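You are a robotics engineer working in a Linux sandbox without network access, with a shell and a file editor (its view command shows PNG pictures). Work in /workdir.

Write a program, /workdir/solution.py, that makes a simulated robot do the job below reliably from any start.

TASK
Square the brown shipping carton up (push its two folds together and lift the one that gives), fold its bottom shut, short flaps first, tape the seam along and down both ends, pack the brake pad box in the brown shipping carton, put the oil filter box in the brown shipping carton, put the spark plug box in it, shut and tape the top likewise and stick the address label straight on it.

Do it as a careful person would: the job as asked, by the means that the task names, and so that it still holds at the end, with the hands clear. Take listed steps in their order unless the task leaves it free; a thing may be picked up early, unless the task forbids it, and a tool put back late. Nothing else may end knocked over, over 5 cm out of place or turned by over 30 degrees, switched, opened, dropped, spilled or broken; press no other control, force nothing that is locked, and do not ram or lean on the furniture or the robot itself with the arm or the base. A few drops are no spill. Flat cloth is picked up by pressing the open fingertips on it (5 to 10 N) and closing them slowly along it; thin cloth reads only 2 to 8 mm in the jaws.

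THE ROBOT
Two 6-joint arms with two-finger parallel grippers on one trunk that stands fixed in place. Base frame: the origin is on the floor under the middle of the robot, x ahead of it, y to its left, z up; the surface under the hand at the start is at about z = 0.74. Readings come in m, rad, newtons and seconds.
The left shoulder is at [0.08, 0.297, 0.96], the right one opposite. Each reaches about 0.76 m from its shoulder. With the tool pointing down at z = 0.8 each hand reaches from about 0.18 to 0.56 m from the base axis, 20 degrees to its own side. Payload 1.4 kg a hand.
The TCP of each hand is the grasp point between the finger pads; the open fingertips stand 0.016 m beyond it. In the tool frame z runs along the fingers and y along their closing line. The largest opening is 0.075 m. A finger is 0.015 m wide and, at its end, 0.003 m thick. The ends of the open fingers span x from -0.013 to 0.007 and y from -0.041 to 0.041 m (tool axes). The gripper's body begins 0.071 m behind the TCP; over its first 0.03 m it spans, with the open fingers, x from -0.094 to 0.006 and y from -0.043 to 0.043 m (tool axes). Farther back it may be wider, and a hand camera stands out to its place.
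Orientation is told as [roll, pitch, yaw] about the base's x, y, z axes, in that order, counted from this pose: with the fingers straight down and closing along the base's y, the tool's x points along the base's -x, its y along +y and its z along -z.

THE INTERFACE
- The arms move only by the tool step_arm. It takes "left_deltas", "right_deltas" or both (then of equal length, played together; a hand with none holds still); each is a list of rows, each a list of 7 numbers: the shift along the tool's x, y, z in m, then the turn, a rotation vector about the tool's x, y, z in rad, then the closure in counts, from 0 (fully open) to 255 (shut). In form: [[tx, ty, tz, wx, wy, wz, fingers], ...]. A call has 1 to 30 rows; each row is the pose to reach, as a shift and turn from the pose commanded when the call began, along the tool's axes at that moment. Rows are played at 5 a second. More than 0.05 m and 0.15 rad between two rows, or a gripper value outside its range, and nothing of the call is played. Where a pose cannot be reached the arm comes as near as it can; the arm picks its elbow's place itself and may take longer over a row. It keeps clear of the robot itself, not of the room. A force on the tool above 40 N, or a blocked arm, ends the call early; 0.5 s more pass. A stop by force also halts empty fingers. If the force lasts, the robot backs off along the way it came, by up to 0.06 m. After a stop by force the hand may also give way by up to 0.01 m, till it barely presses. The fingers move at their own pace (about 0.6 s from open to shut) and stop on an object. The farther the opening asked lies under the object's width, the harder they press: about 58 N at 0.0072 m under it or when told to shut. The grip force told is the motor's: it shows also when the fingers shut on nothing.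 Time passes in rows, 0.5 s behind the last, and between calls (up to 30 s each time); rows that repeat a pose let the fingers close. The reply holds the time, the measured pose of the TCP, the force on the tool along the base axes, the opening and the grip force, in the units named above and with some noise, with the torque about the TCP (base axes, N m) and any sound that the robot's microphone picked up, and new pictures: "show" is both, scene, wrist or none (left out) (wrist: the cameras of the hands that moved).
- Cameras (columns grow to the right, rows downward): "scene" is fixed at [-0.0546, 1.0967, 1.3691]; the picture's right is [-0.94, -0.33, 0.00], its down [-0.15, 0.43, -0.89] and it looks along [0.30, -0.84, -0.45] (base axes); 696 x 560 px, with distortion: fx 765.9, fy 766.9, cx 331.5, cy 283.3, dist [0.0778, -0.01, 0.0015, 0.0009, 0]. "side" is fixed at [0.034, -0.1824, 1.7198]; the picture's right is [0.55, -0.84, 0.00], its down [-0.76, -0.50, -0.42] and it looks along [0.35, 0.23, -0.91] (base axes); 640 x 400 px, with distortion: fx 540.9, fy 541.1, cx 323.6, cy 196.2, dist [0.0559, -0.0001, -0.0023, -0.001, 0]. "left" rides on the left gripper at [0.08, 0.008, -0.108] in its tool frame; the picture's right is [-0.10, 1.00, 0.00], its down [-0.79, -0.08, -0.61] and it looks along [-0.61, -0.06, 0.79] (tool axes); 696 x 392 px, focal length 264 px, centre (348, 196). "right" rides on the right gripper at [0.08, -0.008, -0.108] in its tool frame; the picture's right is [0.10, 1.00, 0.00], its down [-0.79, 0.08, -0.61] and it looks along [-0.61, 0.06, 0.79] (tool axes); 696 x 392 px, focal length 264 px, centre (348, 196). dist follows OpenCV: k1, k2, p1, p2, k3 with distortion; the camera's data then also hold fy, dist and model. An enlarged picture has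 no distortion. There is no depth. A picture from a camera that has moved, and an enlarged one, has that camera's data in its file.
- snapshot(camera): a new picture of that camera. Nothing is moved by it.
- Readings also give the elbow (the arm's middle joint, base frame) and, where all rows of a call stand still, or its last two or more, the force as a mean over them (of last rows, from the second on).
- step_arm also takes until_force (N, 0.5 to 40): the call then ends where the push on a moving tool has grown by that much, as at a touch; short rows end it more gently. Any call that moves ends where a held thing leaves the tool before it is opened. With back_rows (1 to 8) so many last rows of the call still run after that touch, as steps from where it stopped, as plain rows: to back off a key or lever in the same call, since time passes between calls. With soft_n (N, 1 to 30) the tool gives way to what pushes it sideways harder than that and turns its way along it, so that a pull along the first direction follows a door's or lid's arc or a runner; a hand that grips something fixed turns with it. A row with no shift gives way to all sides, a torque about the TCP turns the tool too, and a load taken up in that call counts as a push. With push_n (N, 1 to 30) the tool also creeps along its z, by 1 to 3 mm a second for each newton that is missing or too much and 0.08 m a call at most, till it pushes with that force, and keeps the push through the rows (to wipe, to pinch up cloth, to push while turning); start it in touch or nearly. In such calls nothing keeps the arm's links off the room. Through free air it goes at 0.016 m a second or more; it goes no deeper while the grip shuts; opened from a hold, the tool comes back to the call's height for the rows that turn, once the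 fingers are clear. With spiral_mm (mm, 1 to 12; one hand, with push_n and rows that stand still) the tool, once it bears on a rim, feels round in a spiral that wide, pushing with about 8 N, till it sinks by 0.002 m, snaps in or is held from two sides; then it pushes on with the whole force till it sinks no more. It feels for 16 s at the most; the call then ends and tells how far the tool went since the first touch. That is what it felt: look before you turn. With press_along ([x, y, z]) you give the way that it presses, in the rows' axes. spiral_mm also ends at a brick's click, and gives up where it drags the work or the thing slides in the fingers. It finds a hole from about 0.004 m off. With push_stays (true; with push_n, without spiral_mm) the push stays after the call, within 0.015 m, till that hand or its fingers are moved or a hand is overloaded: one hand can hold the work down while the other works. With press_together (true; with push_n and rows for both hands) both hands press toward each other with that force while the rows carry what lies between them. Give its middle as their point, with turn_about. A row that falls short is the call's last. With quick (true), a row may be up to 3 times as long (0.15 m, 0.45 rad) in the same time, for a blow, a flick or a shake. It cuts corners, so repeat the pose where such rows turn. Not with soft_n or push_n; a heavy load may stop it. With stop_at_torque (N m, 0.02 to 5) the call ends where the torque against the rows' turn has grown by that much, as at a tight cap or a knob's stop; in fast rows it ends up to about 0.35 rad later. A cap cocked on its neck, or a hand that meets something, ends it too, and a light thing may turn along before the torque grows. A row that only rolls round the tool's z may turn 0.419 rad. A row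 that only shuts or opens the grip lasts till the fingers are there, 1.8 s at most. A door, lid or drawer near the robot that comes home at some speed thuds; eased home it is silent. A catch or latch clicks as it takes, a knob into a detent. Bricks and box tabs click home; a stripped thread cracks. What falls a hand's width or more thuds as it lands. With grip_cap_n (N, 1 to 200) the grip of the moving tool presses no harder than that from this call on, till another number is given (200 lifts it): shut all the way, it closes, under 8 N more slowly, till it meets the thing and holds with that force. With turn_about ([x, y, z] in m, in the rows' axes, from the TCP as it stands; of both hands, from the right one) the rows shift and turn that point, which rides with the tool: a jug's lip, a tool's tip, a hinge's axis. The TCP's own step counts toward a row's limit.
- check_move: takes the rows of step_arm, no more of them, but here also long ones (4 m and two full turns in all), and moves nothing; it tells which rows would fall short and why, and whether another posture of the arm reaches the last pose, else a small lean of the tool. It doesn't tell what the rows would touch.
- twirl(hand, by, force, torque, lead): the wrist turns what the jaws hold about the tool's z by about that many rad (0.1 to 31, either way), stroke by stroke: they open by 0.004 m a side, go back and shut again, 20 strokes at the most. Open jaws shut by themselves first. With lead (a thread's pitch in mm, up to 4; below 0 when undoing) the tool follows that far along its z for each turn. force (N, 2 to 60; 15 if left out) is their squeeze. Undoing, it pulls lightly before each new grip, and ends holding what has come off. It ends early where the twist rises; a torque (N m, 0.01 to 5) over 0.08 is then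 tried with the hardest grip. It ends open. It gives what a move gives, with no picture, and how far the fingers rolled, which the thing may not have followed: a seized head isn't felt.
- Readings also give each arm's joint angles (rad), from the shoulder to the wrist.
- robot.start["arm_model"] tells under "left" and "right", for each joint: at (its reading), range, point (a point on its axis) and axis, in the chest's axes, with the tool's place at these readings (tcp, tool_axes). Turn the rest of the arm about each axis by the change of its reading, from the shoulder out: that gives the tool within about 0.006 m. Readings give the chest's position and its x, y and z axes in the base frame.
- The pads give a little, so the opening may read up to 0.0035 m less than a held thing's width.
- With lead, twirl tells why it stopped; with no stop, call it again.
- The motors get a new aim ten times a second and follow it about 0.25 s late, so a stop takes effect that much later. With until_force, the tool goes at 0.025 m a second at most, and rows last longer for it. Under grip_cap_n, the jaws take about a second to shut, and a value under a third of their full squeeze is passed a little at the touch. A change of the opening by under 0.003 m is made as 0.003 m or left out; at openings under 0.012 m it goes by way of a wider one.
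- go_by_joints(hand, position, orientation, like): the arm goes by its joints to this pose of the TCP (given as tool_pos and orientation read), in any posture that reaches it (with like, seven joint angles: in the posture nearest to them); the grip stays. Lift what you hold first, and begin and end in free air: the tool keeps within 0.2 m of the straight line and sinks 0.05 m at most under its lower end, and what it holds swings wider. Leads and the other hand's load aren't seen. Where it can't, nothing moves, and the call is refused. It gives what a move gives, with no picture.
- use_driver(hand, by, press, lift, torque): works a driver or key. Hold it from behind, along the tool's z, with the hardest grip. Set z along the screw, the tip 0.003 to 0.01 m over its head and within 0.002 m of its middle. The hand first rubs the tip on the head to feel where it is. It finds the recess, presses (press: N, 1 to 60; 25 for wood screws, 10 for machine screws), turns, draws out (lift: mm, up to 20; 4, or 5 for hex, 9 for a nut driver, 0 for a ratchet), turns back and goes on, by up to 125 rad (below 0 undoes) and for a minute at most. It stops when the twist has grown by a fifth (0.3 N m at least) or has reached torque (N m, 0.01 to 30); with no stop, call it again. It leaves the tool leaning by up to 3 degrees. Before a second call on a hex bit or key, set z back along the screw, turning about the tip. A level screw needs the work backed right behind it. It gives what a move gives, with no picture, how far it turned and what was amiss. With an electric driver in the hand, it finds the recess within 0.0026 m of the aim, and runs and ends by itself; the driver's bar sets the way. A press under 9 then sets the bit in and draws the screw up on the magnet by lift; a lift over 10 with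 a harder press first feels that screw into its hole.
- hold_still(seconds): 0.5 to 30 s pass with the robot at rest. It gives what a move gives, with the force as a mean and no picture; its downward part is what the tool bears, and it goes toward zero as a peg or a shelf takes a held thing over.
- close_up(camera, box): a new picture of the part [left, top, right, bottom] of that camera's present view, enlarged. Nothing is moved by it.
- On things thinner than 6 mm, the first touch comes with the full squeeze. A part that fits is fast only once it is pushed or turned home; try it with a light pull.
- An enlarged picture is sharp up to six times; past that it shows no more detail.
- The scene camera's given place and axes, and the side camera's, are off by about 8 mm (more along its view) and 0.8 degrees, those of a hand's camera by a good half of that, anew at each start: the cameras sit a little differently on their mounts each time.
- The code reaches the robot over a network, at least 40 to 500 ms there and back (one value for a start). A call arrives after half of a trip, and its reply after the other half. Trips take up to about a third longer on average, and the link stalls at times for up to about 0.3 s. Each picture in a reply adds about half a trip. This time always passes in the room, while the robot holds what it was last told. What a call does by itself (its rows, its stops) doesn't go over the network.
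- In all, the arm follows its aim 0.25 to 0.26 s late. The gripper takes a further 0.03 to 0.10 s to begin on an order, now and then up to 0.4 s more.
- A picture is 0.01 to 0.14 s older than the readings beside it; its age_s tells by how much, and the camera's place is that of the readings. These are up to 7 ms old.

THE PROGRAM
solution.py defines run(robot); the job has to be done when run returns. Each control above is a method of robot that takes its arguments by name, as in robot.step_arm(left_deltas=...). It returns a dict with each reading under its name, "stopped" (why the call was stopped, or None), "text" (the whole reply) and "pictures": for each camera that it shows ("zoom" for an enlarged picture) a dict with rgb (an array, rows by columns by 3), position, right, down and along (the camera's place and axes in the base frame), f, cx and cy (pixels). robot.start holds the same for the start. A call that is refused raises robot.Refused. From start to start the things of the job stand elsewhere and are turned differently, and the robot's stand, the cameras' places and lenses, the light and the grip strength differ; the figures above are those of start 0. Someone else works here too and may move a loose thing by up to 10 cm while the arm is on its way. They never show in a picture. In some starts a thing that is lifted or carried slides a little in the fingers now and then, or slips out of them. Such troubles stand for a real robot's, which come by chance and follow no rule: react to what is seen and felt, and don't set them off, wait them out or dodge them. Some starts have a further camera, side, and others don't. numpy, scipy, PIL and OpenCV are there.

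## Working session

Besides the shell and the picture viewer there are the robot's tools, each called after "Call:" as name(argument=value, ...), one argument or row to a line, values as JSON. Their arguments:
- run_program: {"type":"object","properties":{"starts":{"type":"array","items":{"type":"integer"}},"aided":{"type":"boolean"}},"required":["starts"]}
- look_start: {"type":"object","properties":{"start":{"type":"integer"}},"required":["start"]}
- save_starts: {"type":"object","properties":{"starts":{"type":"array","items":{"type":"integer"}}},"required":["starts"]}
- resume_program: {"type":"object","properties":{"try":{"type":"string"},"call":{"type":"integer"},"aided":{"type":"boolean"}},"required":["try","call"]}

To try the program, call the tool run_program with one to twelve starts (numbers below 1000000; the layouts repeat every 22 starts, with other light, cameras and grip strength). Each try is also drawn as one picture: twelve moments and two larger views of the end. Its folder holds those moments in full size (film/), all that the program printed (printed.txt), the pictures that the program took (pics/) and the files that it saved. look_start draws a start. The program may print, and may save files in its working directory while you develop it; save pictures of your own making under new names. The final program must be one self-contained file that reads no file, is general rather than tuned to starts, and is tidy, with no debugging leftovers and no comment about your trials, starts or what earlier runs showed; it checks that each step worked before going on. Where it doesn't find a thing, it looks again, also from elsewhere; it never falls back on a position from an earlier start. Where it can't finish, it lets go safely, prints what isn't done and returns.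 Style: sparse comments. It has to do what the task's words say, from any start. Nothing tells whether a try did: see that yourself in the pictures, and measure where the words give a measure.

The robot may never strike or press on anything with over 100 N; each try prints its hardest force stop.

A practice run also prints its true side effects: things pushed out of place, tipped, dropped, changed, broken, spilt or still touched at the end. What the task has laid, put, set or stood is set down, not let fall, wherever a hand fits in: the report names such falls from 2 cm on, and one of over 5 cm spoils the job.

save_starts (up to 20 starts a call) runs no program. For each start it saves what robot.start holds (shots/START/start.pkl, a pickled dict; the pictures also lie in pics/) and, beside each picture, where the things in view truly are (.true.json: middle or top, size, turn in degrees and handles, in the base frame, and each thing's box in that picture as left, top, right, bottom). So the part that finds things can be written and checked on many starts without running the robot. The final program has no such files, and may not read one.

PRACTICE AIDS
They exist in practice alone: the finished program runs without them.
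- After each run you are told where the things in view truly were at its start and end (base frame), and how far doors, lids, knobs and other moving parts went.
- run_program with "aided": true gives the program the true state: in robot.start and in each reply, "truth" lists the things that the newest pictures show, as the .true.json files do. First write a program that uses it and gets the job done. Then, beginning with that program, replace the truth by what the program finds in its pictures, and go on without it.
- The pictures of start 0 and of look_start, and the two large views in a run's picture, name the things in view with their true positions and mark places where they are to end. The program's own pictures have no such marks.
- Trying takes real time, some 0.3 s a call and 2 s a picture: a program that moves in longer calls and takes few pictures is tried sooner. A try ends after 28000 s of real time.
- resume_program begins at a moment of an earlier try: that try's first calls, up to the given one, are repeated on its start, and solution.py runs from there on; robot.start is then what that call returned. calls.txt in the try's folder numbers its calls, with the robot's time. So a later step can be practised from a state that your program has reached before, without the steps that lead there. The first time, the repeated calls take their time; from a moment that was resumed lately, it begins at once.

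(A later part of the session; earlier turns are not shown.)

Call:
run_program(
  starts=[2212,2213,2214,2215,2216,2217,2218,2219,2220,2221,2222,2223],
)

```text
start 2212: the program ran to its end; ended at 1324 s after 854 calls; force stops 0; side effects: none; picture: runs/071_start2212/film.png
truly, at the start (base frame, m): brown shipping carton middle [0.43, 0.042, 0.742], turned -68.0 degrees; brake pad box middle [0.472, 0.236, 0.754], turned 151.0 degrees; brown shipping carton inside top [0.389, 0.025, 0.818], turned -68.0 degrees; oil filter box middle [0.657, 0.139, 0.761], turned 173.0 degrees; spark plug box middle [0.465, 0.368, 0.752], turned 124.0 degrees; address label middle [0.567, -0.324, 0.815], turned -106.0 degrees; brown shipping carton back bottom flap middle [0.405, -0.131, 0.751], turned to 0.0 degrees (shut 90.0, open 0.0); brown shipping carton front bottom flap middle [0.348, 0.008, 0.742], turned to 0.0 degrees (shut 90.0, open 0.0); brown shipping carton left bottom flap middle [0.34, 0.038, 0.748], turned to 0.0 degrees (shut 90.0, open 0.0); brown shipping carton right bottom flap middle [0.42, -0.157, 0.744], turned to -0.0 degrees (shut 90.0, open 0.0); brown shipping carton back wall middle [0.487, -0.097, 0.751], turned to 178.0 degrees (shut 90.0, open 0.0); brown shipping carton left wall middle [0.419, 0.07, 0.748], turned to 2.0 degrees (shut 90.0, open 0.0); brown shipping carton right wall middle [0.498, -0.125, 0.744], turned to 2.0 degrees (shut 90.0, open 0.0); brown shipping carton left top flap middle [0.497, 0.102, 0.748], turned to 0.0 degrees (shut 90.0, open 0.0); brown shipping carton back top flap middle [0.569, -0.063, 0.751], turned to 0.0 degrees (shut 90.0, open 0.0); brown shipping carton front top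 flap middle [0.512, 0.075, 0.742], turned to 0.0 degrees (shut 90.0, open 0.0)
truly, at the end (base frame, m): brown shipping carton middle [0.466, 0.021, 0.792], turned -92.0 degrees; address label middle [0.36, 0.025, 0.845], turned -2.0 degrees; brown shipping carton left wall middle [0.392, 0.127, 0.792], turned to 87.5 degrees (shut 90.0, open 0.0); brown shipping carton left top flap middle [0.393, 0.089, 0.839], turned to 90.0 degrees (shut 90.0, open 0.0); red tape gun middle [0.49, -0.501, 0.769], turned -12.0 degrees; label feeder middle [0.592, -0.331, 0.777], turned -106.0 degrees; brown shipping carton back top flap middle [0.35, 0.018, 0.843], turned to 90.3 degrees (shut 90.0, open 0.0); brown shipping carton right wall middle [0.385, -0.087, 0.792], turned to 87.5 degrees (shut 90.0, open 0.0); brown shipping carton front top flap middle [0.428, 0.022, 0.843], turned to 90.2 degrees (shut 90.0, open 0.0); brown shipping carton right top flap middle [0.385, -0.048, 0.839], turned to 90.0 degrees (shut 90.0, open 0.0); brown shipping carton back wall middle [0.312, 0.02, 0.792], turned to 92.5 degrees (shut 90.0, open 0.0)
truly, parts that move: brown shipping carton back bottom flap turns from 90 (shut) to 0 (open) degrees: 0 at the start, 0 to 90.3 on the way, 90 at the end; brown shipping carton front bottom flap turns from 90 (shut) to 0 (open) degrees: 0 at the start, 0 to 90.3 on the way, 90 at the end; brown shipping carton left bottom flap turns from 90 (shut) to 0 (open) degrees: 0 at the start, 0 to 152.2 on the way, 89.7 at the end; brown shipping carton right bottom flap turns from 90 (shut) to 0 (open) degrees: -0 at the start, -0 to 151.9 on the way, 89.7 at the end; brown shipping carton back wall turns from 90 (shut) to 0 (open) degrees: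 178 at the start, 45 to 178 on the way, 92.5 at the end; brown shipping carton left wall turns from 90 (shut) to 0 (open) degrees: 2 at the start, 2 to 135 on the way, 87.5 at the end; brown shipping carton right wall turns from 90 (shut) to 0 (open) degrees: 2 at the start, 2 to 135 on the way, 87.5 at the end; brown shipping carton left top flap turns from 90 (shut) to 0 (open) degrees: 0 at the start, -50.8 to 146.3 on the way, 90 at the end
trying to move the tape gun: stopped in row 5 (right hand): the held thing left the tool; the commanded pose is now the measured one
The carton is packed, taped and labelled.

start 2213: the program ran to its end; ended at 1179 s after 855 calls; force stops 0; side effects: none; picture: runs/071_start2213/film.png
truly, at the start (base frame, m): brown shipping carton middle [0.36, -0.004, 0.742], turned -79.0 degrees; brake pad box middle [0.609, 0.14, 0.754], turned 154.0 degrees; brown shipping carton inside top [0.316, -0.013, 0.818], turned -79.0 degrees; oil filter box middle [0.461, 0.182, 0.761], turned 164.0 degrees; spark plug box middle [0.383, 0.281, 0.752], turned 52.0 degrees; address label middle [0.421, -0.406, 0.815], turned -84.0 degrees; brown shipping carton back bottom flap middle [0.3, -0.168, 0.751], turned to 0.0 degrees (shut 90.0, open 0.0); brown shipping carton back wall middle [0.387, -0.152, 0.751], turned to 178.0 degrees (shut 90.0, open 0.0); brown shipping carton left wall middle [0.354, 0.025, 0.748], turned to 2.0 degrees (shut 90.0, open 0.0); brown shipping carton left bottom flap middle [0.271, 0.009, 0.748], turned to 0.0 degrees (shut 90.0, open 0.0); brown shipping carton front bottom flap middle [0.272, -0.021, 0.742], turned to 0.0 degrees (shut 90.0, open 0.0); brown shipping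 carton left top flap middle [0.437, 0.041, 0.748], turned to 0.0 degrees (shut 90.0, open 0.0); brown shipping carton back top flap middle [0.475, -0.135, 0.751], turned to 0.0 degrees (shut 90.0, open 0.0); brown shipping carton front top flap middle [0.447, 0.012, 0.742], turned to 0.0 degrees (shut 90.0, open 0.0); label feeder middle [0.446, -0.403, 0.777], turned -84.0 degrees
truly, at the end (base frame, m): brown shipping carton middle [0.469, 0.018, 0.792], turned -92.0 degrees; address label middle [0.365, 0.021, 0.845], turned 0.0 degrees; label feeder middle [0.446, -0.403, 0.777], turned -84.0 degrees; brown shipping carton left wall middle [0.395, 0.124, 0.792], turned to 87.5 degrees (shut 90.0, open 0.0); brown shipping carton left top flap middle [0.396, 0.086, 0.839], turned to 90.0 degrees (shut 90.0, open 0.0); red tape gun middle [0.482, -0.575, 0.769], turned 1.0 degrees; brown shipping carton back top flap middle [0.353, 0.015, 0.843], turned to 90.3 degrees (shut 90.0, open 0.0); brown shipping carton right wall middle [0.389, -0.09, 0.792], turned to 87.5 degrees (shut 90.0, open 0.0); brown shipping carton right top flap middle [0.388, -0.052, 0.839], turned to 90.0 degrees (shut 90.0, open 0.0); brown shipping carton front top flap middle [0.431, 0.019, 0.843], turned to 90.2 degrees (shut 90.0, open 0.0); brown shipping carton back wall middle [0.315, 0.016, 0.792], turned to 92.5 degrees (shut 90.0, open 0.0)
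truly, parts that move: brown shipping carton back bottom flap turns from 90 (shut) to 0 (open) degrees: 0 at the start, 0 to 90.3 on the way, 90 at the end; brown shipping carton back wall turns from 90 (shut) to 0 (open) degrees: 178 at the start, 45 to 178 on the way, 92.5 at the end; brown shipping carton left wall turns from 90 (shut) to 0 (open) degrees: 2 at the start, 2 to 135 on the way, 87.5 at the end; brown shipping carton left bottom flap turns from 90 (shut) to 0 (open) degrees: 0 at the start, 0 to 153.8 on the way, 89.8 at the end; brown shipping carton front bottom flap turns from 90 (shut) to 0 (open) degrees: 0 at the start, 0 to 90.3 on the way, 90 at the end; brown shipping carton left top flap turns from 90 (shut) to 0 (open) degrees: 0 at the start, -44.4 to 146.3 on the way, 90 at the end; brown shipping carton back top flap turns from 90 (shut) to 0 (open) degrees: 0 at the start, -0.5 to 90.3 on the way, 90.3 at the end; brown shipping carton front top flap turns from 90 (shut) to 0 (open) degrees: 0 at the start, -9.4 to 90.3 on the way, 90.2 at the end
The carton is packed, taped and labelled.

start 2214: the program ran to its end; ended at 1334 s after 923 calls; force stops 0; side effects: none; picture: runs/071_start2214/film.png
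truly, at the start (base frame, m): brown shipping carton middle [0.303, -0.039, 0.742], turned -87.0 degrees; brake pad box middle [0.304, 0.163, 0.754], turned 123.0 degrees; brown shipping carton inside top [0.259, -0.041, 0.818], turned -87.0 degrees; oil filter box middle [0.45, 0.183, 0.761], turned -128.0 degrees; spark plug box middle [0.322, 0.319, 0.752], turned -81.0 degrees; address label middle [0.386, -0.36, 0.815], turned -107.0 degrees; brown shipping carton back bottom flap middle [0.222, -0.193, 0.751], turned to 0.0 degrees (shut 90.0, open 0.0); brown shipping carton front bottom flap middle [0.215, -0.043, 0.742], turned to 0.0 degrees (shut 90.0, open 0.0); brown shipping carton left bottom flap middle [0.217, -0.013, 0.748], turned to 0.0 degrees (shut 90.0, open 0.0); brown shipping carton back wall middle [0.311, -0.188, 0.751], turned to 178.0 degrees (shut 90.0, open 0.0); brown shipping carton left wall middle [0.302, -0.009, 0.748], turned to 2.0 degrees (shut 90.0, open 0.0); brown shipping carton left top flap middle [0.387, -0.004, 0.748], turned to 0.0 degrees (shut 90.0, open 0.0); brown shipping carton back top flap middle [0.4, -0.184, 0.751], turned to 0.0 degrees (shut 90.0, open 0.0); brown shipping carton front top flap middle [0.392, -0.034, 0.742], turned to 0.0 degrees (shut 90.0, open 0.0); label feeder middle [0.411, -0.368, 0.777], turned -107.0 degrees; leaflet middle [0.656, -0.208, 0.873], turned -94.0 degrees
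truly, at the end (base frame, m): brown shipping carton middle [0.464, 0.019, 0.792], turned -92.0 degrees; address label middle [0.361, 0.023, 0.845], turned -1.0 degrees; label feeder middle [0.411, -0.368, 0.777], turned -107.0 degrees; red tape gun middle [0.403, -0.536, 0.769], turned -6.0 degrees; brown shipping carton left wall middle [0.391, 0.125, 0.792], turned to 87.6 degrees (shut 90.0, open 0.0); brown shipping carton left top flap middle [0.392, 0.087, 0.839], turned to 90.0 degrees (shut 90.0, open 0.0); brown shipping carton back top flap middle [0.349, 0.017, 0.843], turned to 90.3 degrees (shut 90.0, open 0.0); brown shipping carton right wall middle [0.384, -0.088, 0.792], turned to 87.6 degrees (shut 90.0, open 0.0); brown shipping carton right top flap middle [0.384, -0.05, 0.839], turned to 90.0 degrees (shut 90.0, open 0.0); brown shipping carton front top flap middle [0.426, 0.02, 0.843], turned to 90.2 degrees (shut 90.0, open 0.0); brown shipping carton back wall middle [0.311, 0.018, 0.792], turned to 92.4 degrees (shut 90.0, open 0.0); leaflet middle [0.66, -0.209, 0.873], turned -95.0 degrees
truly, parts that move: brown shipping carton back bottom flap turns from 90 (shut) to 0 (open) degrees: 0 at the start, 0 to 90.4 on the way, 90 at the end; brown shipping carton front bottom flap turns from 90 (shut) to 0 (open) degrees: 0 at the start, 0 to 90.4 on the way, 90 at the end; brown shipping carton left bottom flap turns from 90 (shut) to 0 (open) degrees: 0 at the start, 0 to 155 on the way, 89.7 at the end; brown shipping carton back wall turns from 90 (shut) to 0 (open) degrees: 178 at the start, 45 to 178 on the way, 92.4 at the end; brown shipping carton left wall turns from 90 (shut) to 0 (open) degrees: 2 at the start, 2 to 135 on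 the way, 87.6 at the end; brown shipping carton left top flap turns from 90 (shut) to 0 (open) degrees: 0 at the start, -48.5 to 146.2 on the way, 90 at the end; brown shipping carton back top flap turns from 90 (shut) to 0 (open) degrees: 0 at the start, -0.6 to 90.3 on the way, 90.3 at the end; brown shipping carton front top flap turns from 90 (shut) to 0 (open) degrees: 0 at the start, -9.6 to 90.3 on the way, 90.2 at the end
trying to bring the goods to hand: stopped in row 1 (left hand): the held thing left the tool; the commanded pose is now the measured one
The carton is packed, taped and labelled.

start 2215: the program ran to its end; ended at 1138 s after 849 calls; force stops 0; side effects: none; picture: runs/071_start2215/film.png
truly, at the start (base frame, m): brown shipping carton middle [0.42, 0.007, 0.742], turned -93.0 degrees; brake pad box middle [0.613, 0.117, 0.754], turned -101.0 degrees; brown shipping carton inside top [0.375, 0.009, 0.818], turned -93.0 degrees; oil filter box middle [0.398, 0.328, 0.761], turned 10.0 degrees; spark plug box middle [0.332, 0.175, 0.752], turned -48.0 degrees; address label middle [0.497, -0.352, 0.815], turned -93.0 degrees; brown shipping carton back bottom flap middle [0.324, -0.138, 0.751], turned to 0.0 degrees (shut 90.0, open 0.0); brown shipping carton right bottom flap middle [0.326, -0.169, 0.744], turned to -0.0 degrees (shut 90.0, open 0.0); brown shipping carton back wall middle [0.412, -0.143, 0.751], turned to 178.0 degrees (shut 90.0, open 0.0); brown shipping carton front bottom flap middle [0.331, 0.011, 0.742], turned to 0.0 degrees (shut 90.0, open 0.0); brown shipping carton left bottom flap middle [0.337, 0.041, 0.748], turned to 0.0 degrees (shut 90.0, open 0.0); brown shipping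 carton back top flap middle [0.501, -0.147, 0.751], turned to 0.0 degrees (shut 90.0, open 0.0); brown shipping carton left wall middle [0.421, 0.037, 0.748], turned to 2.0 degrees (shut 90.0, open 0.0); brown shipping carton front top flap middle [0.509, 0.002, 0.742], turned to 0.0 degrees (shut 90.0, open 0.0); brown shipping carton left top flap middle [0.506, 0.033, 0.748], turned to 0.0 degrees (shut 90.0, open 0.0); label feeder middle [0.523, -0.354, 0.777], turned -93.0 degrees
truly, at the end (base frame, m): brown shipping carton middle [0.467, 0.021, 0.792], turned -92.0 degrees; address label middle [0.363, 0.025, 0.845], turned -1.0 degrees; red tape gun middle [0.429, -0.474, 0.769], turned -3.0 degrees; label feeder middle [0.523, -0.354, 0.777], turned -93.0 degrees; brown shipping carton left wall middle [0.394, 0.127, 0.792], turned to 87.7 degrees (shut 90.0, open 0.0); brown shipping carton left top flap middle [0.394, 0.089, 0.839], turned to 90.0 degrees (shut 90.0, open 0.0); brown shipping carton back top flap middle [0.352, 0.019, 0.843], turned to 90.3 degrees (shut 90.0, open 0.0); brown shipping carton right wall middle [0.387, -0.086, 0.792], turned to 87.7 degrees (shut 90.0, open 0.0); brown shipping carton front top flap middle [0.429, 0.022, 0.843], turned to 90.2 degrees (shut 90.0, open 0.0); brown shipping carton right top flap middle [0.387, -0.048, 0.839], turned to 90.0 degrees (shut 90.0, open 0.0); brown shipping carton back wall middle [0.314, 0.02, 0.792], turned to 92.3 degrees (shut 90.0, open 0.0); brown shipping carton back bottom flap middle [0.352, 0.019, 0.742], turned to 90.0 degrees (shut 90.0, open 0.0); brown shipping carton front bottom flap middle [0.429, 0.022, 0.742], turned to 90.0 degrees (shut 90.0, open 0.0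)
truly, parts that move: brown shipping carton back bottom flap turns from 90 (shut) to 0 (open) degrees: 0 at the start, 0 to 90.3 on the way, 90 at the end; brown shipping carton right bottom flap turns from 90 (shut) to 0 (open) degrees: -0 at the start, -0 to 151.9 on the way, 89.7 at the end; brown shipping carton back wall turns from 90 (shut) to 0 (open) degrees: 178 at the start, 45 to 178 on the way, 92.3 at the end; brown shipping carton front bottom flap turns from 90 (shut) to 0 (open) degrees: 0 at the start, 0 to 90.3 on the way, 90 at the end; brown shipping carton left bottom flap turns from 90 (shut) to 0 (open) degrees: 0 at the start, 0 to 152.1 on the way, 89.7 at the end; brown shipping carton back top flap turns from 90 (shut) to 0 (open) degrees: 0 at the start, -0.1 to 90.3 on the way, 90.3 at the end; brown shipping carton left wall turns from 90 (shut) to 0 (open) degrees: 2 at the start, 2 to 135 on the way, 87.7 at the end; brown shipping carton front top flap turns from 90 (shut) to 0 (open) degrees: 0 at the start, -8.8 to 90.3 on the way, 90.2 at the end
trying to tape the seam: stopped in row 5 (right hand): the held thing left the tool; the commanded pose is now the measured one
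The carton is packed, taped and labelled.

start 2216: the program ran to its end; ended at 1626 s after 938 calls; force stops 0; side effects: none; picture: runs/071_start2216/film.png
truly, at the start (base frame, m): brown shipping carton middle [0.418, 0.034, 0.742], turned -76.0 degrees; brake pad box middle [0.39, 0.229, 0.754], turned 144.0 degrees; brown shipping carton inside top [0.375, 0.023, 0.818], turned -76.0 degrees; oil filter box middle [0.636, -0.092, 0.761], turned 138.0 degrees; spark plug box middle [0.594, 0.152, 0.752], turned -113.0 degrees; address label middle [0.505, -0.283, 0.815], turned -91.0 degrees; label feeder middle [0.531, -0.283, 0.777], turned -91.0 degrees; red tape gun middle [0.571, -0.472, 0.769], turned -16.0 degrees; brown shipping carton right bottom flap middle [0.38, -0.161, 0.744], turned to -0.0 degrees (shut 90.0, open 0.0); brown shipping carton back bottom flap middle [0.369, -0.133, 0.751], turned to 0.0 degrees (shut 90.0, open 0.0)
truly, at the end (base frame, m): brown shipping carton middle [0.477, 0.016, 0.792], turned -93.0 degrees; address label middle [0.375, 0.025, 0.845], turned -3.0 degrees; brown shipping carton left wall middle [0.406, 0.124, 0.792], turned to 87.4 degrees (shut 90.0, open 0.0); brown shipping carton left top flap middle [0.405, 0.086, 0.839], turned to 89.9 degrees (shut 90.0, open 0.0); label feeder middle [0.531, -0.283, 0.777], turned -91.0 degrees; brown shipping carton back top flap middle [0.361, 0.016, 0.843], turned to 90.2 degrees (shut 90.0, open 0.0); red tape gun middle [0.567, -0.475, 0.769], turned -16.0 degrees; brown shipping carton right wall middle [0.394, -0.089, 0.792], turned to 87.4 degrees (shut 90.0, open 0.0); brown shipping carton right top flap middle [0.395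, -0.051, 0.839], turned to 89.9 degrees (shut 90.0, open 0.0); brown shipping carton back wall middle [0.323, 0.018, 0.792], turned to 92.6 degrees (shut 90.0, open 0.0); brown shipping carton front top flap middle [0.439, 0.019, 0.843], turned to 90.2 degrees (shut 90.0, open 0.0)
truly, parts that move: brown shipping carton right bottom flap turns from 90 (shut) to 0 (open) degrees: -0 at the start, -0 to 147.2 on the way, 89.7 at the end; brown shipping carton back bottom flap turns from 90 (shut) to 0 (open) degrees: 0 at the start, 0 to 90.3 on the way, 90 at the end; brown shipping carton left bottom flap turns from 90 (shut) to 0 (open) degrees: 0 at the start, 0 to 152.8 on the way, 89.7 at the end; brown shipping carton left top flap turns from 90 (shut) to 0 (open) degrees: 0 at the start, -42.4 to 146.3 on the way, 89.9 at the end; brown shipping carton left wall turns from 90 (shut) to 0 (open) degrees: 2 at the start, 2 to 135 on the way, 87.4 at the end; brown shipping carton right wall turns from 90 (shut) to 0 (open) degrees: 2 at the start, 2 to 135 on the way, 87.4 at the end; brown shipping carton front top flap turns from 90 (shut) to 0 (open) degrees: 0 at the start, -7.8 to 90.3 on the way, 90.2 at the end; brown shipping carton back wall turns from 90 (shut) to 0 (open) degrees: 178 at the start, 45 to 178 on the way, 92.6 at the end
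the brake pad box has moved
the oil filter box cannot be taken as planned
The carton is packed, taped and labelled.

start 2217: the program ran to its end; ended at 1272 s after 954 calls; force stops 0; side effects: none; picture: runs/071_start2217/film.png
truly, at the start (base frame, m): brown shipping carton middle [0.447, -0.067, 0.742], turned -75.0 degrees; brake pad box middle [0.673, -0.065, 0.754], turned 59.0 degrees; brown shipping carton inside top [0.403, -0.078, 0.818], turned -75.0 degrees; oil filter box middle [0.52, 0.235, 0.761], turned 115.0 degrees; spark plug box middle [0.642, 0.069, 0.752], turned 36.0 degrees; address label middle [0.58, -0.372, 0.815], turned -78.0 degrees; brown shipping carton back bottom flap middle [0.398, -0.235, 0.751], turned to 0.0 degrees (shut 90.0, open 0.0); brown shipping carton left bottom flap middle [0.357, -0.059, 0.748], turned to 0.0 degrees (shut 90.0, open 0.0); brown shipping carton front bottom flap middle [0.361, -0.089, 0.742], turned to 0.0 degrees (shut 90.0, open 0.0); brown shipping carton left wall middle [0.439, -0.038, 0.748], turned to 2.0 degrees (shut 90.0, open 0.0); brown shipping carton right bottom flap middle [0.409, -0.263, 0.744], turned to -0.0 degrees (shut 90.0, open 0.0); brown shipping carton back wall middle [0.484, -0.212, 0.751], turned to 178.0 degrees (shut 90.0, open 0.0); brown shipping carton left top flap middle [0.521, -0.017, 0.748], turned to 0.0 degrees (shut 90.0, open 0.0); brown shipping carton right wall middle [0.492, -0.242, 0.744], turned to 2.0 degrees (shut 90.0, open 0.0); brown shipping carton front top flap middle [0.532, -0.045, 0.742], turned to 0.0 degrees (shut 90.0, open 0.0); brown shipping carton back top flap middle [0.57, -0.19, 0.751], turned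 to 0.0 degrees (shut 90.0, open 0.0)
truly, at the end (base frame, m): brown shipping carton middle [0.476, 0.019, 0.792], turned -91.0 degrees; address label middle [0.373, 0.024, 0.845], turned -1.0 degrees; brown shipping carton left wall middle [0.402, 0.125, 0.792], turned to 87.6 degrees (shut 90.0, open 0.0); brown shipping carton left top flap middle [0.402, 0.087, 0.839], turned to 90.0 degrees (shut 90.0, open 0.0); red tape gun middle [0.529, -0.546, 0.769], turned 11.0 degrees; brown shipping carton back top flap middle [0.361, 0.016, 0.843], turned to 90.3 degrees (shut 90.0, open 0.0); label feeder middle [0.606, -0.367, 0.777], turned -78.0 degrees; brown shipping carton right wall middle [0.397, -0.089, 0.792], turned to 87.6 degrees (shut 90.0, open 0.0); brown shipping carton right top flap middle [0.396, -0.051, 0.839], turned to 90.0 degrees (shut 90.0, open 0.0); brown shipping carton front top flap middle [0.438, 0.02, 0.843], turned to 90.2 degrees (shut 90.0, open 0.0); brown shipping carton back wall middle [0.322, 0.017, 0.792], turned to 92.4 degrees (shut 90.0, open 0.0); brown shipping carton back bottom flap middle [0.361, 0.016, 0.742], turned to 90.0 degrees (shut 90.0, open 0.0); brown shipping carton right bottom flap middle [0.396, -0.051, 0.745], turned to 89.7 degrees (shut 90.0, open 0.0)
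truly, parts that move: brown shipping carton back bottom flap turns from 90 (shut) to 0 (open) degrees: 0 at the start, -1.6 to 90.3 on the way, 90 at the end; brown shipping carton left bottom flap turns from 90 (shut) to 0 (open) degrees: 0 at the start, 0 to 153.3 on the way, 89.8 at the end; brown shipping carton front bottom flap turns from 90 (shut) to 0 (open) degrees: 0 at the start, -1.6 to 90.3 on the way, 90 at the end; brown shipping carton left wall turns from 90 (shut) to 0 (open) degrees: 2 at the start, 2 to 135 on the way, 87.6 at the end; brown shipping carton right bottom flap turns from 90 (shut) to 0 (open) degrees: -0 at the start, -0.1 to 150.9 on the way, 89.7 at the end; brown shipping carton back wall turns from 90 (shut) to 0 (open) degrees: 178 at the start, 45 to 178 on the way, 92.4 at the end; brown shipping carton left top flap turns from 90 (shut) to 0 (open) degrees: 0 at the start, -41.3 to 146.3 on the way, 90 at the end; brown shipping carton right wall turns from 90 (shut) to 0 (open) degrees: 2 at the start, 2 to 135 on the way, 87.6 at the end
trying to square the carton: the fingers have slipped off the fold
trying to pack the brake pad box: stopped in row 2 (left hand): the held thing left the tool; the commanded pose is now the measured one
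the oil filter box has moved
the oil filter box has moved
The carton is packed, taped and labelled.

start 2218: the program ran to its end; ended at 1345 s after 837 calls; force stops 0; side effects: none; picture: runs/071_start2218/film.png
truly, at the start (base frame, m): brown shipping carton middle [0.436, -0.034, 0.742], turned -51.0 degrees; brake pad box middle [0.408, 0.23, 0.754], turned 42.0 degrees; brown shipping carton inside top [0.401, -0.062, 0.818], turned -51.0 degrees; oil filter box middle [0.552, 0.243, 0.761], turned 30.0 degrees; spark plug box middle [0.403, 0.377, 0.752], turned -75.0 degrees; address label middle [0.611, -0.304, 0.815], turned -77.0 degrees; brown shipping carton left bottom flap middle [0.351, -0.063, 0.748], turned to 0.0 degrees (shut 90.0, open 0.0); brown shipping carton front bottom flap middle [0.367, -0.089, 0.742], turned to 0.0 degrees (shut 90.0, open 0.0); brown shipping carton left wall middle [0.417, -0.01, 0.748], turned to 2.0 degrees (shut 90.0, open 0.0); brown shipping carton back bottom flap middle [0.46, -0.207, 0.751], turned to 0.0 degrees (shut 90.0, open 0.0); brown shipping carton right bottom flap middle [0.482, -0.228, 0.744], turned to -0.0 degrees (shut 90.0, open 0.0); brown shipping carton back wall middle [0.529, -0.151, 0.751], turned to 178.0 degrees (shut 90.0, open 0.0); brown shipping carton left top flap middle [0.484, 0.043, 0.748], turned to 0.0 degrees (shut 90.0, open 0.0); brown shipping carton front top flap middle [0.505, 0.021, 0.742], turned to 0.0 degrees (shut 90.0, open 0.0); brown shipping carton right wall middle [0.548, -0.175, 0.744], turned to 2.0 degrees (shut 90.0, open 0.0); brown shipping carton back top flap middle [0.599, -0.096, 0.751], turned to 0.0 degrees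 (shut 90.0, open 0.0)
truly, at the end (base frame, m): brown shipping carton middle [0.465, 0.018, 0.792], turned -92.0 degrees; address label middle [0.363, 0.02, 0.845], turned -1.0 degrees; brown shipping carton left wall middle [0.391, 0.124, 0.792], turned to 87.4 degrees (shut 90.0, open 0.0); brown shipping carton left top flap middle [0.392, 0.086, 0.839], turned to 90.0 degrees (shut 90.0, open 0.0); red tape gun middle [0.522, -0.51, 0.769], turned 14.0 degrees; brown shipping carton right wall middle [0.385, -0.09, 0.792], turned to 87.4 degrees (shut 90.0, open 0.0); brown shipping carton back top flap middle [0.349, 0.015, 0.843], turned to 90.3 degrees (shut 90.0, open 0.0); brown shipping carton right top flap middle [0.385, -0.052, 0.839], turned to 90.0 degrees (shut 90.0, open 0.0); brown shipping carton front top flap middle [0.427, 0.019, 0.843], turned to 90.2 degrees (shut 90.0, open 0.0); brown shipping carton back wall middle [0.311, 0.016, 0.792], turned to 92.6 degrees (shut 90.0, open 0.0); label feeder middle [0.636, -0.298, 0.777], turned -77.0 degrees; brown shipping carton back bottom flap middle [0.349, 0.015, 0.742], turned to 90.0 degrees (shut 90.0, open 0.0)
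truly, parts that move: brown shipping carton left bottom flap turns from 90 (shut) to 0 (open) degrees: 0 at the start, 0 to 151.3 on the way, 89.8 at the end; brown shipping carton front bottom flap turns from 90 (shut) to 0 (open) degrees: 0 at the start, 0 to 90.3 on the way, 90 at the end; brown shipping carton left wall turns from 90 (shut) to 0 (open) degrees: 2 at the start, 2 to 135 on the way, 87.4 at the end; brown shipping carton back bottom flap turns from 90 (shut) to 0 (open) degrees: 0 at the start, 0 to 90.3 on the way, 90 at the end; brown shipping carton right bottom flap turns from 90 (shut) to 0 (open) degrees: -0 at the start, -0 to 151.7 on the way, 89.7 at the end; brown shipping carton back wall turns from 90 (shut) to 0 (open) degrees: 178 at the start, 45 to 178 on the way, 92.6 at the end; brown shipping carton left top flap turns from 90 (shut) to 0 (open) degrees: 0 at the start, -50.6 to 146.2 on the way, 90 at the end; brown shipping carton front top flap turns from 90 (shut) to 0 (open) degrees: 0 at the start, -8.4 to 90.3 on the way, 90.2 at the end
The carton is packed, taped and labelled.

start 2219: the program ran to its end; ended at 1507 s after 869 calls; force stops 0; side effects: none; picture: runs/071_start2219/film.png
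truly, at the start (base frame, m): brown shipping carton middle [0.499, -0.122, 0.742], turned -70.0 degrees; brake pad box middle [0.48, 0.065, 0.754], turned 175.0 degrees; brown shipping carton inside top [0.457, -0.137, 0.818], turned -70.0 degrees; oil filter box middle [0.694, 0.119, 0.761], turned -124.0 degrees; spark plug box middle [0.532, 0.154, 0.752], turned 86.0 degrees; address label middle [0.568, -0.441, 0.815], turned -114.0 degrees; brown shipping carton front bottom flap middle [0.416, -0.152, 0.742], turned to 0.0 degrees (shut 90.0, open 0.0); brown shipping carton left bottom flap middle [0.409, -0.123, 0.748], turned to 0.0 degrees (shut 90.0, open 0.0); brown shipping carton back bottom flap middle [0.467, -0.293, 0.751], turned to 0.0 degrees (shut 90.0, open 0.0); brown shipping carton right bottom flap middle [0.481, -0.32, 0.744], turned to -0.0 degrees (shut 90.0, open 0.0); brown shipping carton left wall middle [0.489, -0.094, 0.748], turned to 2.0 degrees (shut 90.0, open 0.0); brown shipping carton back wall middle [0.55, -0.263, 0.751], turned to 178.0 degrees (shut 90.0, open 0.0); brown shipping carton right wall middle [0.561, -0.291, 0.744], turned to 2.0 degrees (shut 90.0, open 0.0); brown shipping carton left top flap middle [0.569, -0.065, 0.748], turned to 0.0 degrees (shut 90.0, open 0.0); brown shipping carton front top flap middle [0.583, -0.092, 0.742], turned to 0.0 degrees (shut 90.0, open 0.0); brown shipping carton back top flap middle [0.634, -0.233, 0.751], turned to 0.0 degrees (shut 90.0, open 0.0)
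truly, at the end (base frame, m): brown shipping carton middle [0.504, 0.019, 0.792], turned -93.0 degrees; address label middle [0.401, 0.026, 0.845], turned -3.0 degrees; brown shipping carton left wall middle [0.432, 0.126, 0.792], turned to 87.4 degrees (shut 90.0, open 0.0); brown shipping carton left top flap middle [0.432, 0.088, 0.839], turned to 90.0 degrees (shut 90.0, open 0.0); label feeder middle [0.591, -0.452, 0.777], turned -114.0 degrees; brown shipping carton back top flap middle [0.389, 0.018, 0.843], turned to 90.3 degrees (shut 90.0, open 0.0); brown shipping carton right wall middle [0.422, -0.087, 0.792], turned to 87.4 degrees (shut 90.0, open 0.0); brown shipping carton back wall middle [0.35, 0.02, 0.792], turned to 92.6 degrees (shut 90.0, open 0.0); brown shipping carton right top flap middle [0.422, -0.049, 0.839], turned to 90.0 degrees (shut 90.0, open 0.0); brown shipping carton front top flap middle [0.466, 0.021, 0.843], turned to 90.2 degrees (shut 90.0, open 0.0); red tape gun middle [0.514, -0.639, 0.769], turned -2.0 degrees; brown shipping carton back bottom flap middle [0.389, 0.018, 0.742], turned to 90.0 degrees (shut 90.0, open 0.0)
truly, parts that move: brown shipping carton front bottom flap turns from 90 (shut) to 0 (open) degrees: 0 at the start, -0.8 to 90.4 on the way, 90 at the end; brown shipping carton left bottom flap turns from 90 (shut) to 0 (open) degrees: 0 at the start, 0 to 150.8 on the way, 89.7 at the end; brown shipping carton back bottom flap turns from 90 (shut) to 0 (open) degrees: 0 at the start, -1.1 to 90.3 on the way, 90 at the end; brown shipping carton right bottom flap turns from 90 (shut) to 0 (open) degrees: -0 at the start, -0 to 152.2 on the way, 89.7 at the end; brown shipping carton left wall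 turns from 90 (shut) to 0 (open) degrees: 2 at the start, 2 to 135 on the way, 87.4 at the end; brown shipping carton back wall turns from 90 (shut) to 0 (open) degrees: 178 at the start, 45 to 178 on the way, 92.6 at the end; brown shipping carton right wall turns from 90 (shut) to 0 (open) degrees: 2 at the start, 2 to 135 on the way, 87.4 at the end; brown shipping carton left top flap turns from 90 (shut) to 0 (open) degrees: 0 at the start, -48.6 to 146.3 on the way, 90 at the end
The carton is packed, taped and labelled.

start 2220: the program ran to its end; ended at 1580 s after 997 calls; force stops 0; side effects: none; picture: runs/071_start2220/film.png
truly, at the start (base frame, m): brown shipping carton middle [0.48, -0.097, 0.742], turned -83.0 degrees; brake pad box middle [0.482, 0.136, 0.754], turned 116.0 degrees; brown shipping carton inside top [0.435, -0.103, 0.818], turned -83.0 degrees; oil filter box middle [0.631, 0.068, 0.761], turned 145.0 degrees; spark plug box middle [0.365, 0.106, 0.752], turned 106.0 degrees; address label middle [0.56, -0.412, 0.815], turned -81.0 degrees; brown shipping carton back bottom flap middle [0.409, -0.257, 0.751], turned to 0.0 degrees (shut 90.0, open 0.0); brown shipping carton right bottom flap middle [0.416, -0.286, 0.744], turned to -0.0 degrees (shut 90.0, open 0.0); brown shipping carton front bottom flap middle [0.391, -0.108, 0.742], turned to 0.0 degrees (shut 90.0, open 0.0); brown shipping carton left bottom flap middle [0.392, -0.078, 0.748], turned to 0.0 degrees (shut 90.0, open 0.0); brown shipping carton back wall middle [0.497, -0.246, 0.751], turned to 178.0 degrees (shut 90.0, open 0.0); brown shipping carton right wall middle [0.501, -0.276, 0.744], turned to 2.0 degrees (shut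 90.0, open 0.0); brown shipping carton left wall middle [0.476, -0.068, 0.748], turned to 2.0 degrees (shut 90.0, open 0.0); brown shipping carton back top flap middle [0.585, -0.236, 0.751], turned to 0.0 degrees (shut 90.0, open 0.0); brown shipping carton front top flap middle [0.568, -0.087, 0.742], turned to 0.0 degrees (shut 90.0, open 0.0); brown shipping carton left top flap middle [0.56, -0.058, 0.748], turned to 0.0 degrees (shut 90.0, open 0.0)
truly, at the end (base frame, m): brown shipping carton middle [0.469, 0.02, 0.792], turned -93.0 degrees; address label middle [0.364, 0.025, 0.845], turned -2.0 degrees; brown shipping carton left wall middle [0.398, 0.127, 0.792], turned to 87.4 degrees (shut 90.0, open 0.0); brown shipping carton left top flap middle [0.398, 0.089, 0.839], turned to 90.0 degrees (shut 90.0, open 0.0); label feeder middle [0.586, -0.408, 0.777], turned -82.0 degrees; brown shipping carton back top flap middle [0.354, 0.019, 0.843], turned to 90.3 degrees (shut 90.0, open 0.0); red tape gun middle [0.537, -0.563, 0.769], turned -3.0 degrees; brown shipping carton right wall middle [0.387, -0.086, 0.792], turned to 87.4 degrees (shut 90.0, open 0.0); brown shipping carton right top flap middle [0.388, -0.048, 0.839], turned to 90.0 degrees (shut 90.0, open 0.0); brown shipping carton front top flap middle [0.431, 0.022, 0.843], turned to 90.2 degrees (shut 90.0, open 0.0); brown shipping carton back wall middle [0.316, 0.021, 0.792], turned to 92.6 degrees (shut 90.0, open 0.0); brown shipping carton back bottom flap middle [0.354, 0.019, 0.742], turned to 90.0 degrees (shut 90.0, open 0.0)
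truly, parts that move: brown shipping carton back bottom flap turns from 90 (shut) to 0 (open) degrees: 0 at the start, 0 to 90.3 on the way, 90 at the end; brown shipping carton right bottom flap turns from 90 (shut) to 0 (open) degrees: -0 at the start, -0 to 151.5 on the way, 89.7 at the end; brown shipping carton front bottom flap turns from 90 (shut) to 0 (open) degrees: 0 at the start, 0 to 90.3 on the way, 90 at the end; brown shipping carton left bottom flap turns from 90 (shut) to 0 (open) degrees: 0 at the start, 0 to 152 on the way, 89.7 at the end; brown shipping carton back wall turns from 90 (shut) to 0 (open) degrees: 178 at the start, 45 to 178 on the way, 92.6 at the end; brown shipping carton right wall turns from 90 (shut) to 0 (open) degrees: 2 at the start, 2 to 135 on the way, 87.4 at the end; brown shipping carton left wall turns from 90 (shut) to 0 (open) degrees: 2 at the start, 2 to 135 on the way, 87.4 at the end; brown shipping carton back top flap turns from 90 (shut) to 0 (open) degrees: 0 at the start, -0.2 to 90.3 on the way, 90.3 at the end
trying to bring the goods to hand: stopped in row 26 (left hand): the held thing left the tool; the commanded pose is now the measured one
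trying to square the carton: the fingers have slipped off the fold
trying to square the carton: the fingers have slipped off the fold
trying to square the carton: the fingers have slipped off the fold
trying to square the carton: the fingers have slipped off the fold
The carton is packed, taped and labelled.

start 2221: the program ran to its end; ended at 1518 s after 857 calls; force stops 0; side effects: none; picture: runs/071_start2221/film.png
truly, at the start (base frame, m): brown shipping carton middle [0.347, 0.015, 0.742], turned -87.0 degrees; brake pad box middle [0.354, 0.221, 0.754], turned 178.0 degrees; brown shipping carton inside top [0.303, 0.013, 0.818], turned -87.0 degrees; oil filter box middle [0.392, 0.364, 0.761], turned -8.0 degrees; spark plug box middle [0.237, 0.335, 0.752], turned 96.0 degrees; address label middle [0.463, -0.333, 0.815], turned -87.0 degrees; brown shipping carton back wall middle [0.356, -0.134, 0.751], turned to 178.0 degrees (shut 90.0, open 0.0); brown shipping carton back bottom flap middle [0.267, -0.139, 0.751], turned to 0.0 degrees (shut 90.0, open 0.0); brown shipping carton right wall middle [0.358, -0.164, 0.744], turned to 2.0 degrees (shut 90.0, open 0.0); brown shipping carton right bottom flap middle [0.273, -0.169, 0.744], turned to -0.0 degrees (shut 90.0, open 0.0); brown shipping carton back top flap middle [0.445, -0.129, 0.751], turned to 0.0 degrees (shut 90.0, open 0.0); brown shipping carton front bottom flap middle [0.259, 0.01, 0.742], turned to 0.0 degrees (shut 90.0, open 0.0); brown shipping carton left wall middle [0.346, 0.046, 0.748], turned to 2.0 degrees (shut 90.0, open 0.0); brown shipping carton left bottom flap middle [0.261, 0.041, 0.748], turned to 0.0 degrees (shut 90.0, open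 0.0); brown shipping carton front top flap middle [0.436, 0.021, 0.742], turned to 0.0 degrees (shut 90.0, open 0.0); brown shipping carton left top flap middle [0.43, 0.05, 0.748], turned to 0.0 degrees (shut 90.0, open 0.0)
truly, at the end (base frame, m): brown shipping carton middle [0.469, 0.019, 0.792], turned -91.0 degrees; address label middle [0.368, 0.021, 0.845], turned -2.0 degrees; red tape gun middle [0.409, -0.462, 0.769], turned 3.0 degrees; label feeder middle [0.489, -0.332, 0.777], turned -87.0 degrees; brown shipping carton left wall middle [0.395, 0.125, 0.792], turned to 87.4 degrees (shut 90.0, open 0.0); brown shipping carton left top flap middle [0.396, 0.087, 0.839], turned to 89.9 degrees (shut 90.0, open 0.0); brown shipping carton back top flap middle [0.354, 0.016, 0.843], turned to 90.3 degrees (shut 90.0, open 0.0); brown shipping carton right wall middle [0.39, -0.089, 0.792], turned to 87.4 degrees (shut 90.0, open 0.0); brown shipping carton right top flap middle [0.389, -0.05, 0.839], turned to 89.9 degrees (shut 90.0, open 0.0); brown shipping carton front top flap middle [0.431, 0.02, 0.843], turned to 90.2 degrees (shut 90.0, open 0.0); brown shipping carton back wall middle [0.316, 0.017, 0.792], turned to 92.6 degrees (shut 90.0, open 0.0); brown shipping carton back bottom flap middle [0.354, 0.016, 0.742], turned to 90.0 degrees (shut 90.0, open 0.0)
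truly, parts that move: brown shipping carton back wall turns from 90 (shut) to 0 (open) degrees: 178 at the start, 45 to 178 on the way, 92.6 at the end; brown shipping carton back bottom flap turns from 90 (shut) to 0 (open) degrees: 0 at the start, 0 to 90.4 on the way, 90 at the end; brown shipping carton right wall turns from 90 (shut) to 0 (open) degrees: 2 at the start, 2 to 135 on the way, 87.4 at the end; brown shipping carton right bottom flap turns from 90 (shut) to 0 (open) degrees: -0 at the start, -0 to 152.7 on the way, 89.7 at the end; brown shipping carton back top flap turns from 90 (shut) to 0 (open) degrees: 0 at the start, 0 to 90.3 on the way, 90.3 at the end; brown shipping carton front bottom flap turns from 90 (shut) to 0 (open) degrees: 0 at the start, 0 to 90.3 on the way, 90 at the end; brown shipping carton left wall turns from 90 (shut) to 0 (open) degrees: 2 at the start, 2 to 135 on the way, 87.4 at the end; brown shipping carton left bottom flap turns from 90 (shut) to 0 (open) degrees: 0 at the start, 0 to 152 on the way, 89.7 at the end
The carton is packed, taped and labelled.

start 2222: the program ran to its end; ended at 1121 s after 842 calls; force stops 0; side effects: none; picture: runs/071_start2222/film.png
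truly, at the start (base frame, m): brown shipping carton middle [0.347, 0.117, 0.742], turned -102.0 degrees; brake pad box middle [0.38, 0.291, 0.754], turned 161.0 degrees; brown shipping carton inside top [0.303, 0.127, 0.818], turned -102.0 degrees; oil filter box middle [0.512, 0.064, 0.761], turned 162.0 degrees; spark plug box middle [0.313, 0.41, 0.752], turned -6.0 degrees; address label middle [0.369, -0.284, 0.815], turned -101.0 degrees; brown shipping carton back bottom flap middle [0.228, -0.01, 0.751], turned to 0.0 degrees (shut 90.0, open 0.0); brown shipping carton back wall middle [0.315, -0.029, 0.751], turned to 178.0 degrees (shut 90.0, open 0.0); brown shipping carton left wall middle [0.353, 0.147, 0.748], turned to 2.0 degrees (shut 90.0, open 0.0); brown shipping carton left bottom flap middle [0.27, 0.165, 0.748], turned to 0.0 degrees (shut 90.0, open 0.0); brown shipping carton back top flap middle [0.402, -0.048, 0.751], turned to 0.0 degrees (shut 90.0, open 0.0); brown shipping carton front bottom flap middle [0.26, 0.136, 0.742], turned to 0.0 degrees (shut 90.0, open 0.0); brown shipping carton left top flap middle [0.436, 0.129, 0.748], turned to 0.0 degrees (shut 90.0, open 0.0); brown shipping carton front top flap middle [0.434, 0.098, 0.742], turned to 0.0 degrees (shut 90.0, open 0.0); label feeder middle [0.395, -0.289, 0.777], turned -101.0 degrees; leaflet middle [0.686, -0.041, 0.873], turned -89.0 degrees
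truly, at the end (base frame, m): brown shipping carton middle [0.465, 0.02, 0.792], turned -91.0 degrees; address label middle [0.361, 0.019, 0.845], turned -1.0 degrees; label feeder middle [0.395, -0.289, 0.777], turned -101.0 degrees; red tape gun middle [0.432, -0.47, 0.769], turned 0.0 degrees; brown shipping carton left wall middle [0.391, 0.126, 0.792], turned to 87.7 degrees (shut 90.0, open 0.0); brown shipping carton left top flap middle [0.391, 0.087, 0.839], turned to 89.9 degrees (shut 90.0, open 0.0); brown shipping carton back top flap middle [0.349, 0.017, 0.843], turned to 90.2 degrees (shut 90.0, open 0.0); brown shipping carton right wall middle [0.385, -0.088, 0.792], turned to 87.7 degrees (shut 90.0, open 0.0); brown shipping carton front top flap middle [0.427, 0.021, 0.843], turned to 90.2 degrees (shut 90.0, open 0.0); brown shipping carton right top flap middle [0.385, -0.05, 0.839], turned to 89.9 degrees (shut 90.0, open 0.0); brown shipping carton back wall middle [0.311, 0.018, 0.792], turned to 92.3 degrees (shut 90.0, open 0.0); brown shipping carton front bottom flap middle [0.427, 0.021, 0.742], turned to 90.0 degrees (shut 90.0, open 0.0)
truly, parts that move: brown shipping carton back bottom flap turns from 90 (shut) to 0 (open) degrees: 0 at the start, 0 to 90.3 on the way, 90 at the end; brown shipping carton back wall turns from 90 (shut) to 0 (open) degrees: 178 at the start, 45 to 178 on the way, 92.3 at the end; brown shipping carton left wall turns from 90 (shut) to 0 (open) degrees: 2 at the start, 2 to 135 on the way, 87.7 at the end; brown shipping carton left bottom flap turns from 90 (shut) to 0 (open) degrees: 0 at the start, 0 to 150.5 on the way, 89.8 at the end; brown shipping carton back top flap turns from 90 (shut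) to 0 (open) degrees: 0 at the start, -0.5 to 90.3 on the way, 90.2 at the end; brown shipping carton front bottom flap turns from 90 (shut) to 0 (open) degrees: 0 at the start, 0 to 90.3 on the way, 90 at the end; brown shipping carton left top flap turns from 90 (shut) to 0 (open) degrees: 0 at the start, -47.4 to 146.2 on the way, 89.9 at the end; brown shipping carton front top flap turns from 90 (shut) to 0 (open) degrees: 0 at the start, -9.3 to 90.3 on the way, 90.2 at the end
The carton is packed, taped and labelled.

start 2223: the program ran to its end; ended at 1156 s after 908 calls; force stops 0; side effects: none; picture: runs/071_start2223/film.png
truly, at the start (base frame, m): brown shipping carton middle [0.407, -0.108, 0.742], turned -88.0 degrees; brake pad box middle [0.44, 0.07, 0.754], turned -83.0 degrees; brown shipping carton inside top [0.362, -0.11, 0.818], turned -88.0 degrees; oil filter box middle [0.578, -0.116, 0.761], turned -14.0 degrees; spark plug box middle [0.307, 0.151, 0.752], turned -37.0 degrees; address label middle [0.513, -0.46, 0.815], turned -88.0 degrees; brown shipping carton back bottom flap middle [0.323, -0.261, 0.751], turned to 0.0 degrees (shut 90.0, open 0.0); brown shipping carton right bottom flap middle [0.328, -0.291, 0.744], turned to -0.0 degrees (shut 90.0, open 0.0); brown shipping carton back wall middle [0.412, -0.258, 0.751], turned to 178.0 degrees (shut 90.0, open 0.0); brown shipping carton right wall middle [0.413, -0.289, 0.744], turned to 2.0 degrees (shut 90.0, open 0.0); brown shipping carton front bottom flap middle [0.318, -0.111, 0.742], turned to 0.0 degrees (shut 90.0, open 0.0); brown shipping carton left bottom flap middle [0.321, -0.081, 0.748], turned to 0.0 degrees (shut 90.0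, open 0.0); brown shipping carton left wall middle [0.406, -0.078, 0.748], turned to 2.0 degrees (shut 90.0, open 0.0); brown shipping carton back top flap middle [0.501, -0.255, 0.751], turned to 0.0 degrees (shut 90.0, open 0.0); brown shipping carton right top flap middle [0.498, -0.286, 0.744], turned to -0.0 degrees (shut 90.0, open 0.0); brown shipping carton left top flap middle [0.491, -0.076, 0.748], turned to 0.0 degrees (shut 90.0, open 0.0)
truly, at the end (base frame, m): brown shipping carton middle [0.466, 0.018, 0.792], turned -92.0 degrees; address label middle [0.365, 0.024, 0.845], turned -3.0 degrees; brown shipping carton left wall middle [0.393, 0.126, 0.792], turned to 87.7 degrees (shut 90.0, open 0.0); brown shipping carton left top flap middle [0.393, 0.087, 0.839], turned to 90.0 degrees (shut 90.0, open 0.0); label feeder middle [0.539, -0.459, 0.777], turned -88.0 degrees; red tape gun middle [0.453, -0.588, 0.769], turned 1.0 degrees; brown shipping carton back top flap middle [0.35, 0.018, 0.843], turned to 90.3 degrees (shut 90.0, open 0.0); brown shipping carton right wall middle [0.384, -0.088, 0.792], turned to 87.7 degrees (shut 90.0, open 0.0); brown shipping carton right top flap middle [0.385, -0.05, 0.839], turned to 90.0 degrees (shut 90.0, open 0.0); brown shipping carton front top flap middle [0.428, 0.02, 0.843], turned to 90.2 degrees (shut 90.0, open 0.0); brown shipping carton back wall middle [0.312, 0.019, 0.792], turned to 92.3 degrees (shut 90.0, open 0.0); brown shipping carton back bottom flap middle [0.35, 0.018, 0.742], turned to 90.0 degrees (shut 90.0, open 0.0); brown shipping carton right bottom flap middle [0.385, -0.05, 0.745], turned to 89.7 degrees (shut 90.0, open 0.0); brown shipping carton front bottom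 flap middle [0.428, 0.02, 0.742], turned to 90.0 degrees (shut 90.0, open 0.0)
truly, parts that move: brown shipping carton back bottom flap turns from 90 (shut) to 0 (open) degrees: 0 at the start, 0 to 90.3 on the way, 90 at the end; brown shipping carton right bottom flap turns from 90 (shut) to 0 (open) degrees: -0 at the start, -0 to 150 on the way, 89.7 at the end; brown shipping carton back wall turns from 90 (shut) to 0 (open) degrees: 178 at the start, 45 to 178 on the way, 92.3 at the end; brown shipping carton right wall turns from 90 (shut) to 0 (open) degrees: 2 at the start, 2 to 135 on the way, 87.7 at the end; brown shipping carton front bottom flap turns from 90 (shut) to 0 (open) degrees: 0 at the start, 0 to 90.3 on the way, 90 at the end; brown shipping carton left bottom flap turns from 90 (shut) to 0 (open) degrees: 0 at the start, 0 to 155 on the way, 89.7 at the end; brown shipping carton left wall turns from 90 (shut) to 0 (open) degrees: 2 at the start, 2 to 135 on the way, 87.7 at the end; brown shipping carton back top flap turns from 90 (shut) to 0 (open) degrees: 0 at the start, 0 to 90.3 on the way, 90.3 at the end
the oil filter box has moved
The carton is packed, taped and labelled.
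```

```bash
cd /workdir; timeout 550 python3 dev/verify.py 071; ls -la /tmp/v*.png; grep -c thud runs/071_*/calls.txt; grep -h thud runs/071_*/calls.txt | cut -c1-220
```

```text
2212 [391, 748] 884; 2213 [413, 779] 886; 2214 [495, 849] 952; 2215 [415, 766] 877; 2216 [478, 853] 971; 2217 [484, 879] 987; 2218 [394, 763] 866; 2219 [436, 792] 906; 2220 [540, 920] 1028; 2221 [420, 776] 890; 2222 [414, 764] 873; 2223 [476, 830] 938; -rw-r--r-- 1 agent agent 1306304 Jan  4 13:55 /tmp/v0.png
-rw-r--r-- 1 agent agent 1386284 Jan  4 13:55 /tmp/v1.png
runs/071_start2212/calls.txt:0
runs/071_start2213/calls.txt:0
runs/071_start2214/calls.txt:0
runs/071_start2215/calls.txt:0
runs/071_start2216/calls.txt:0
runs/071_start2217/calls.txt:0
runs/071_start2218/calls.txt:0
runs/071_start2219/calls.txt:0
runs/071_start2220/calls.txt:0
runs/071_start2221/calls.txt:0
runs/071_start2222/calls.txt:0
runs/071_start2223/calls.txt:0
```

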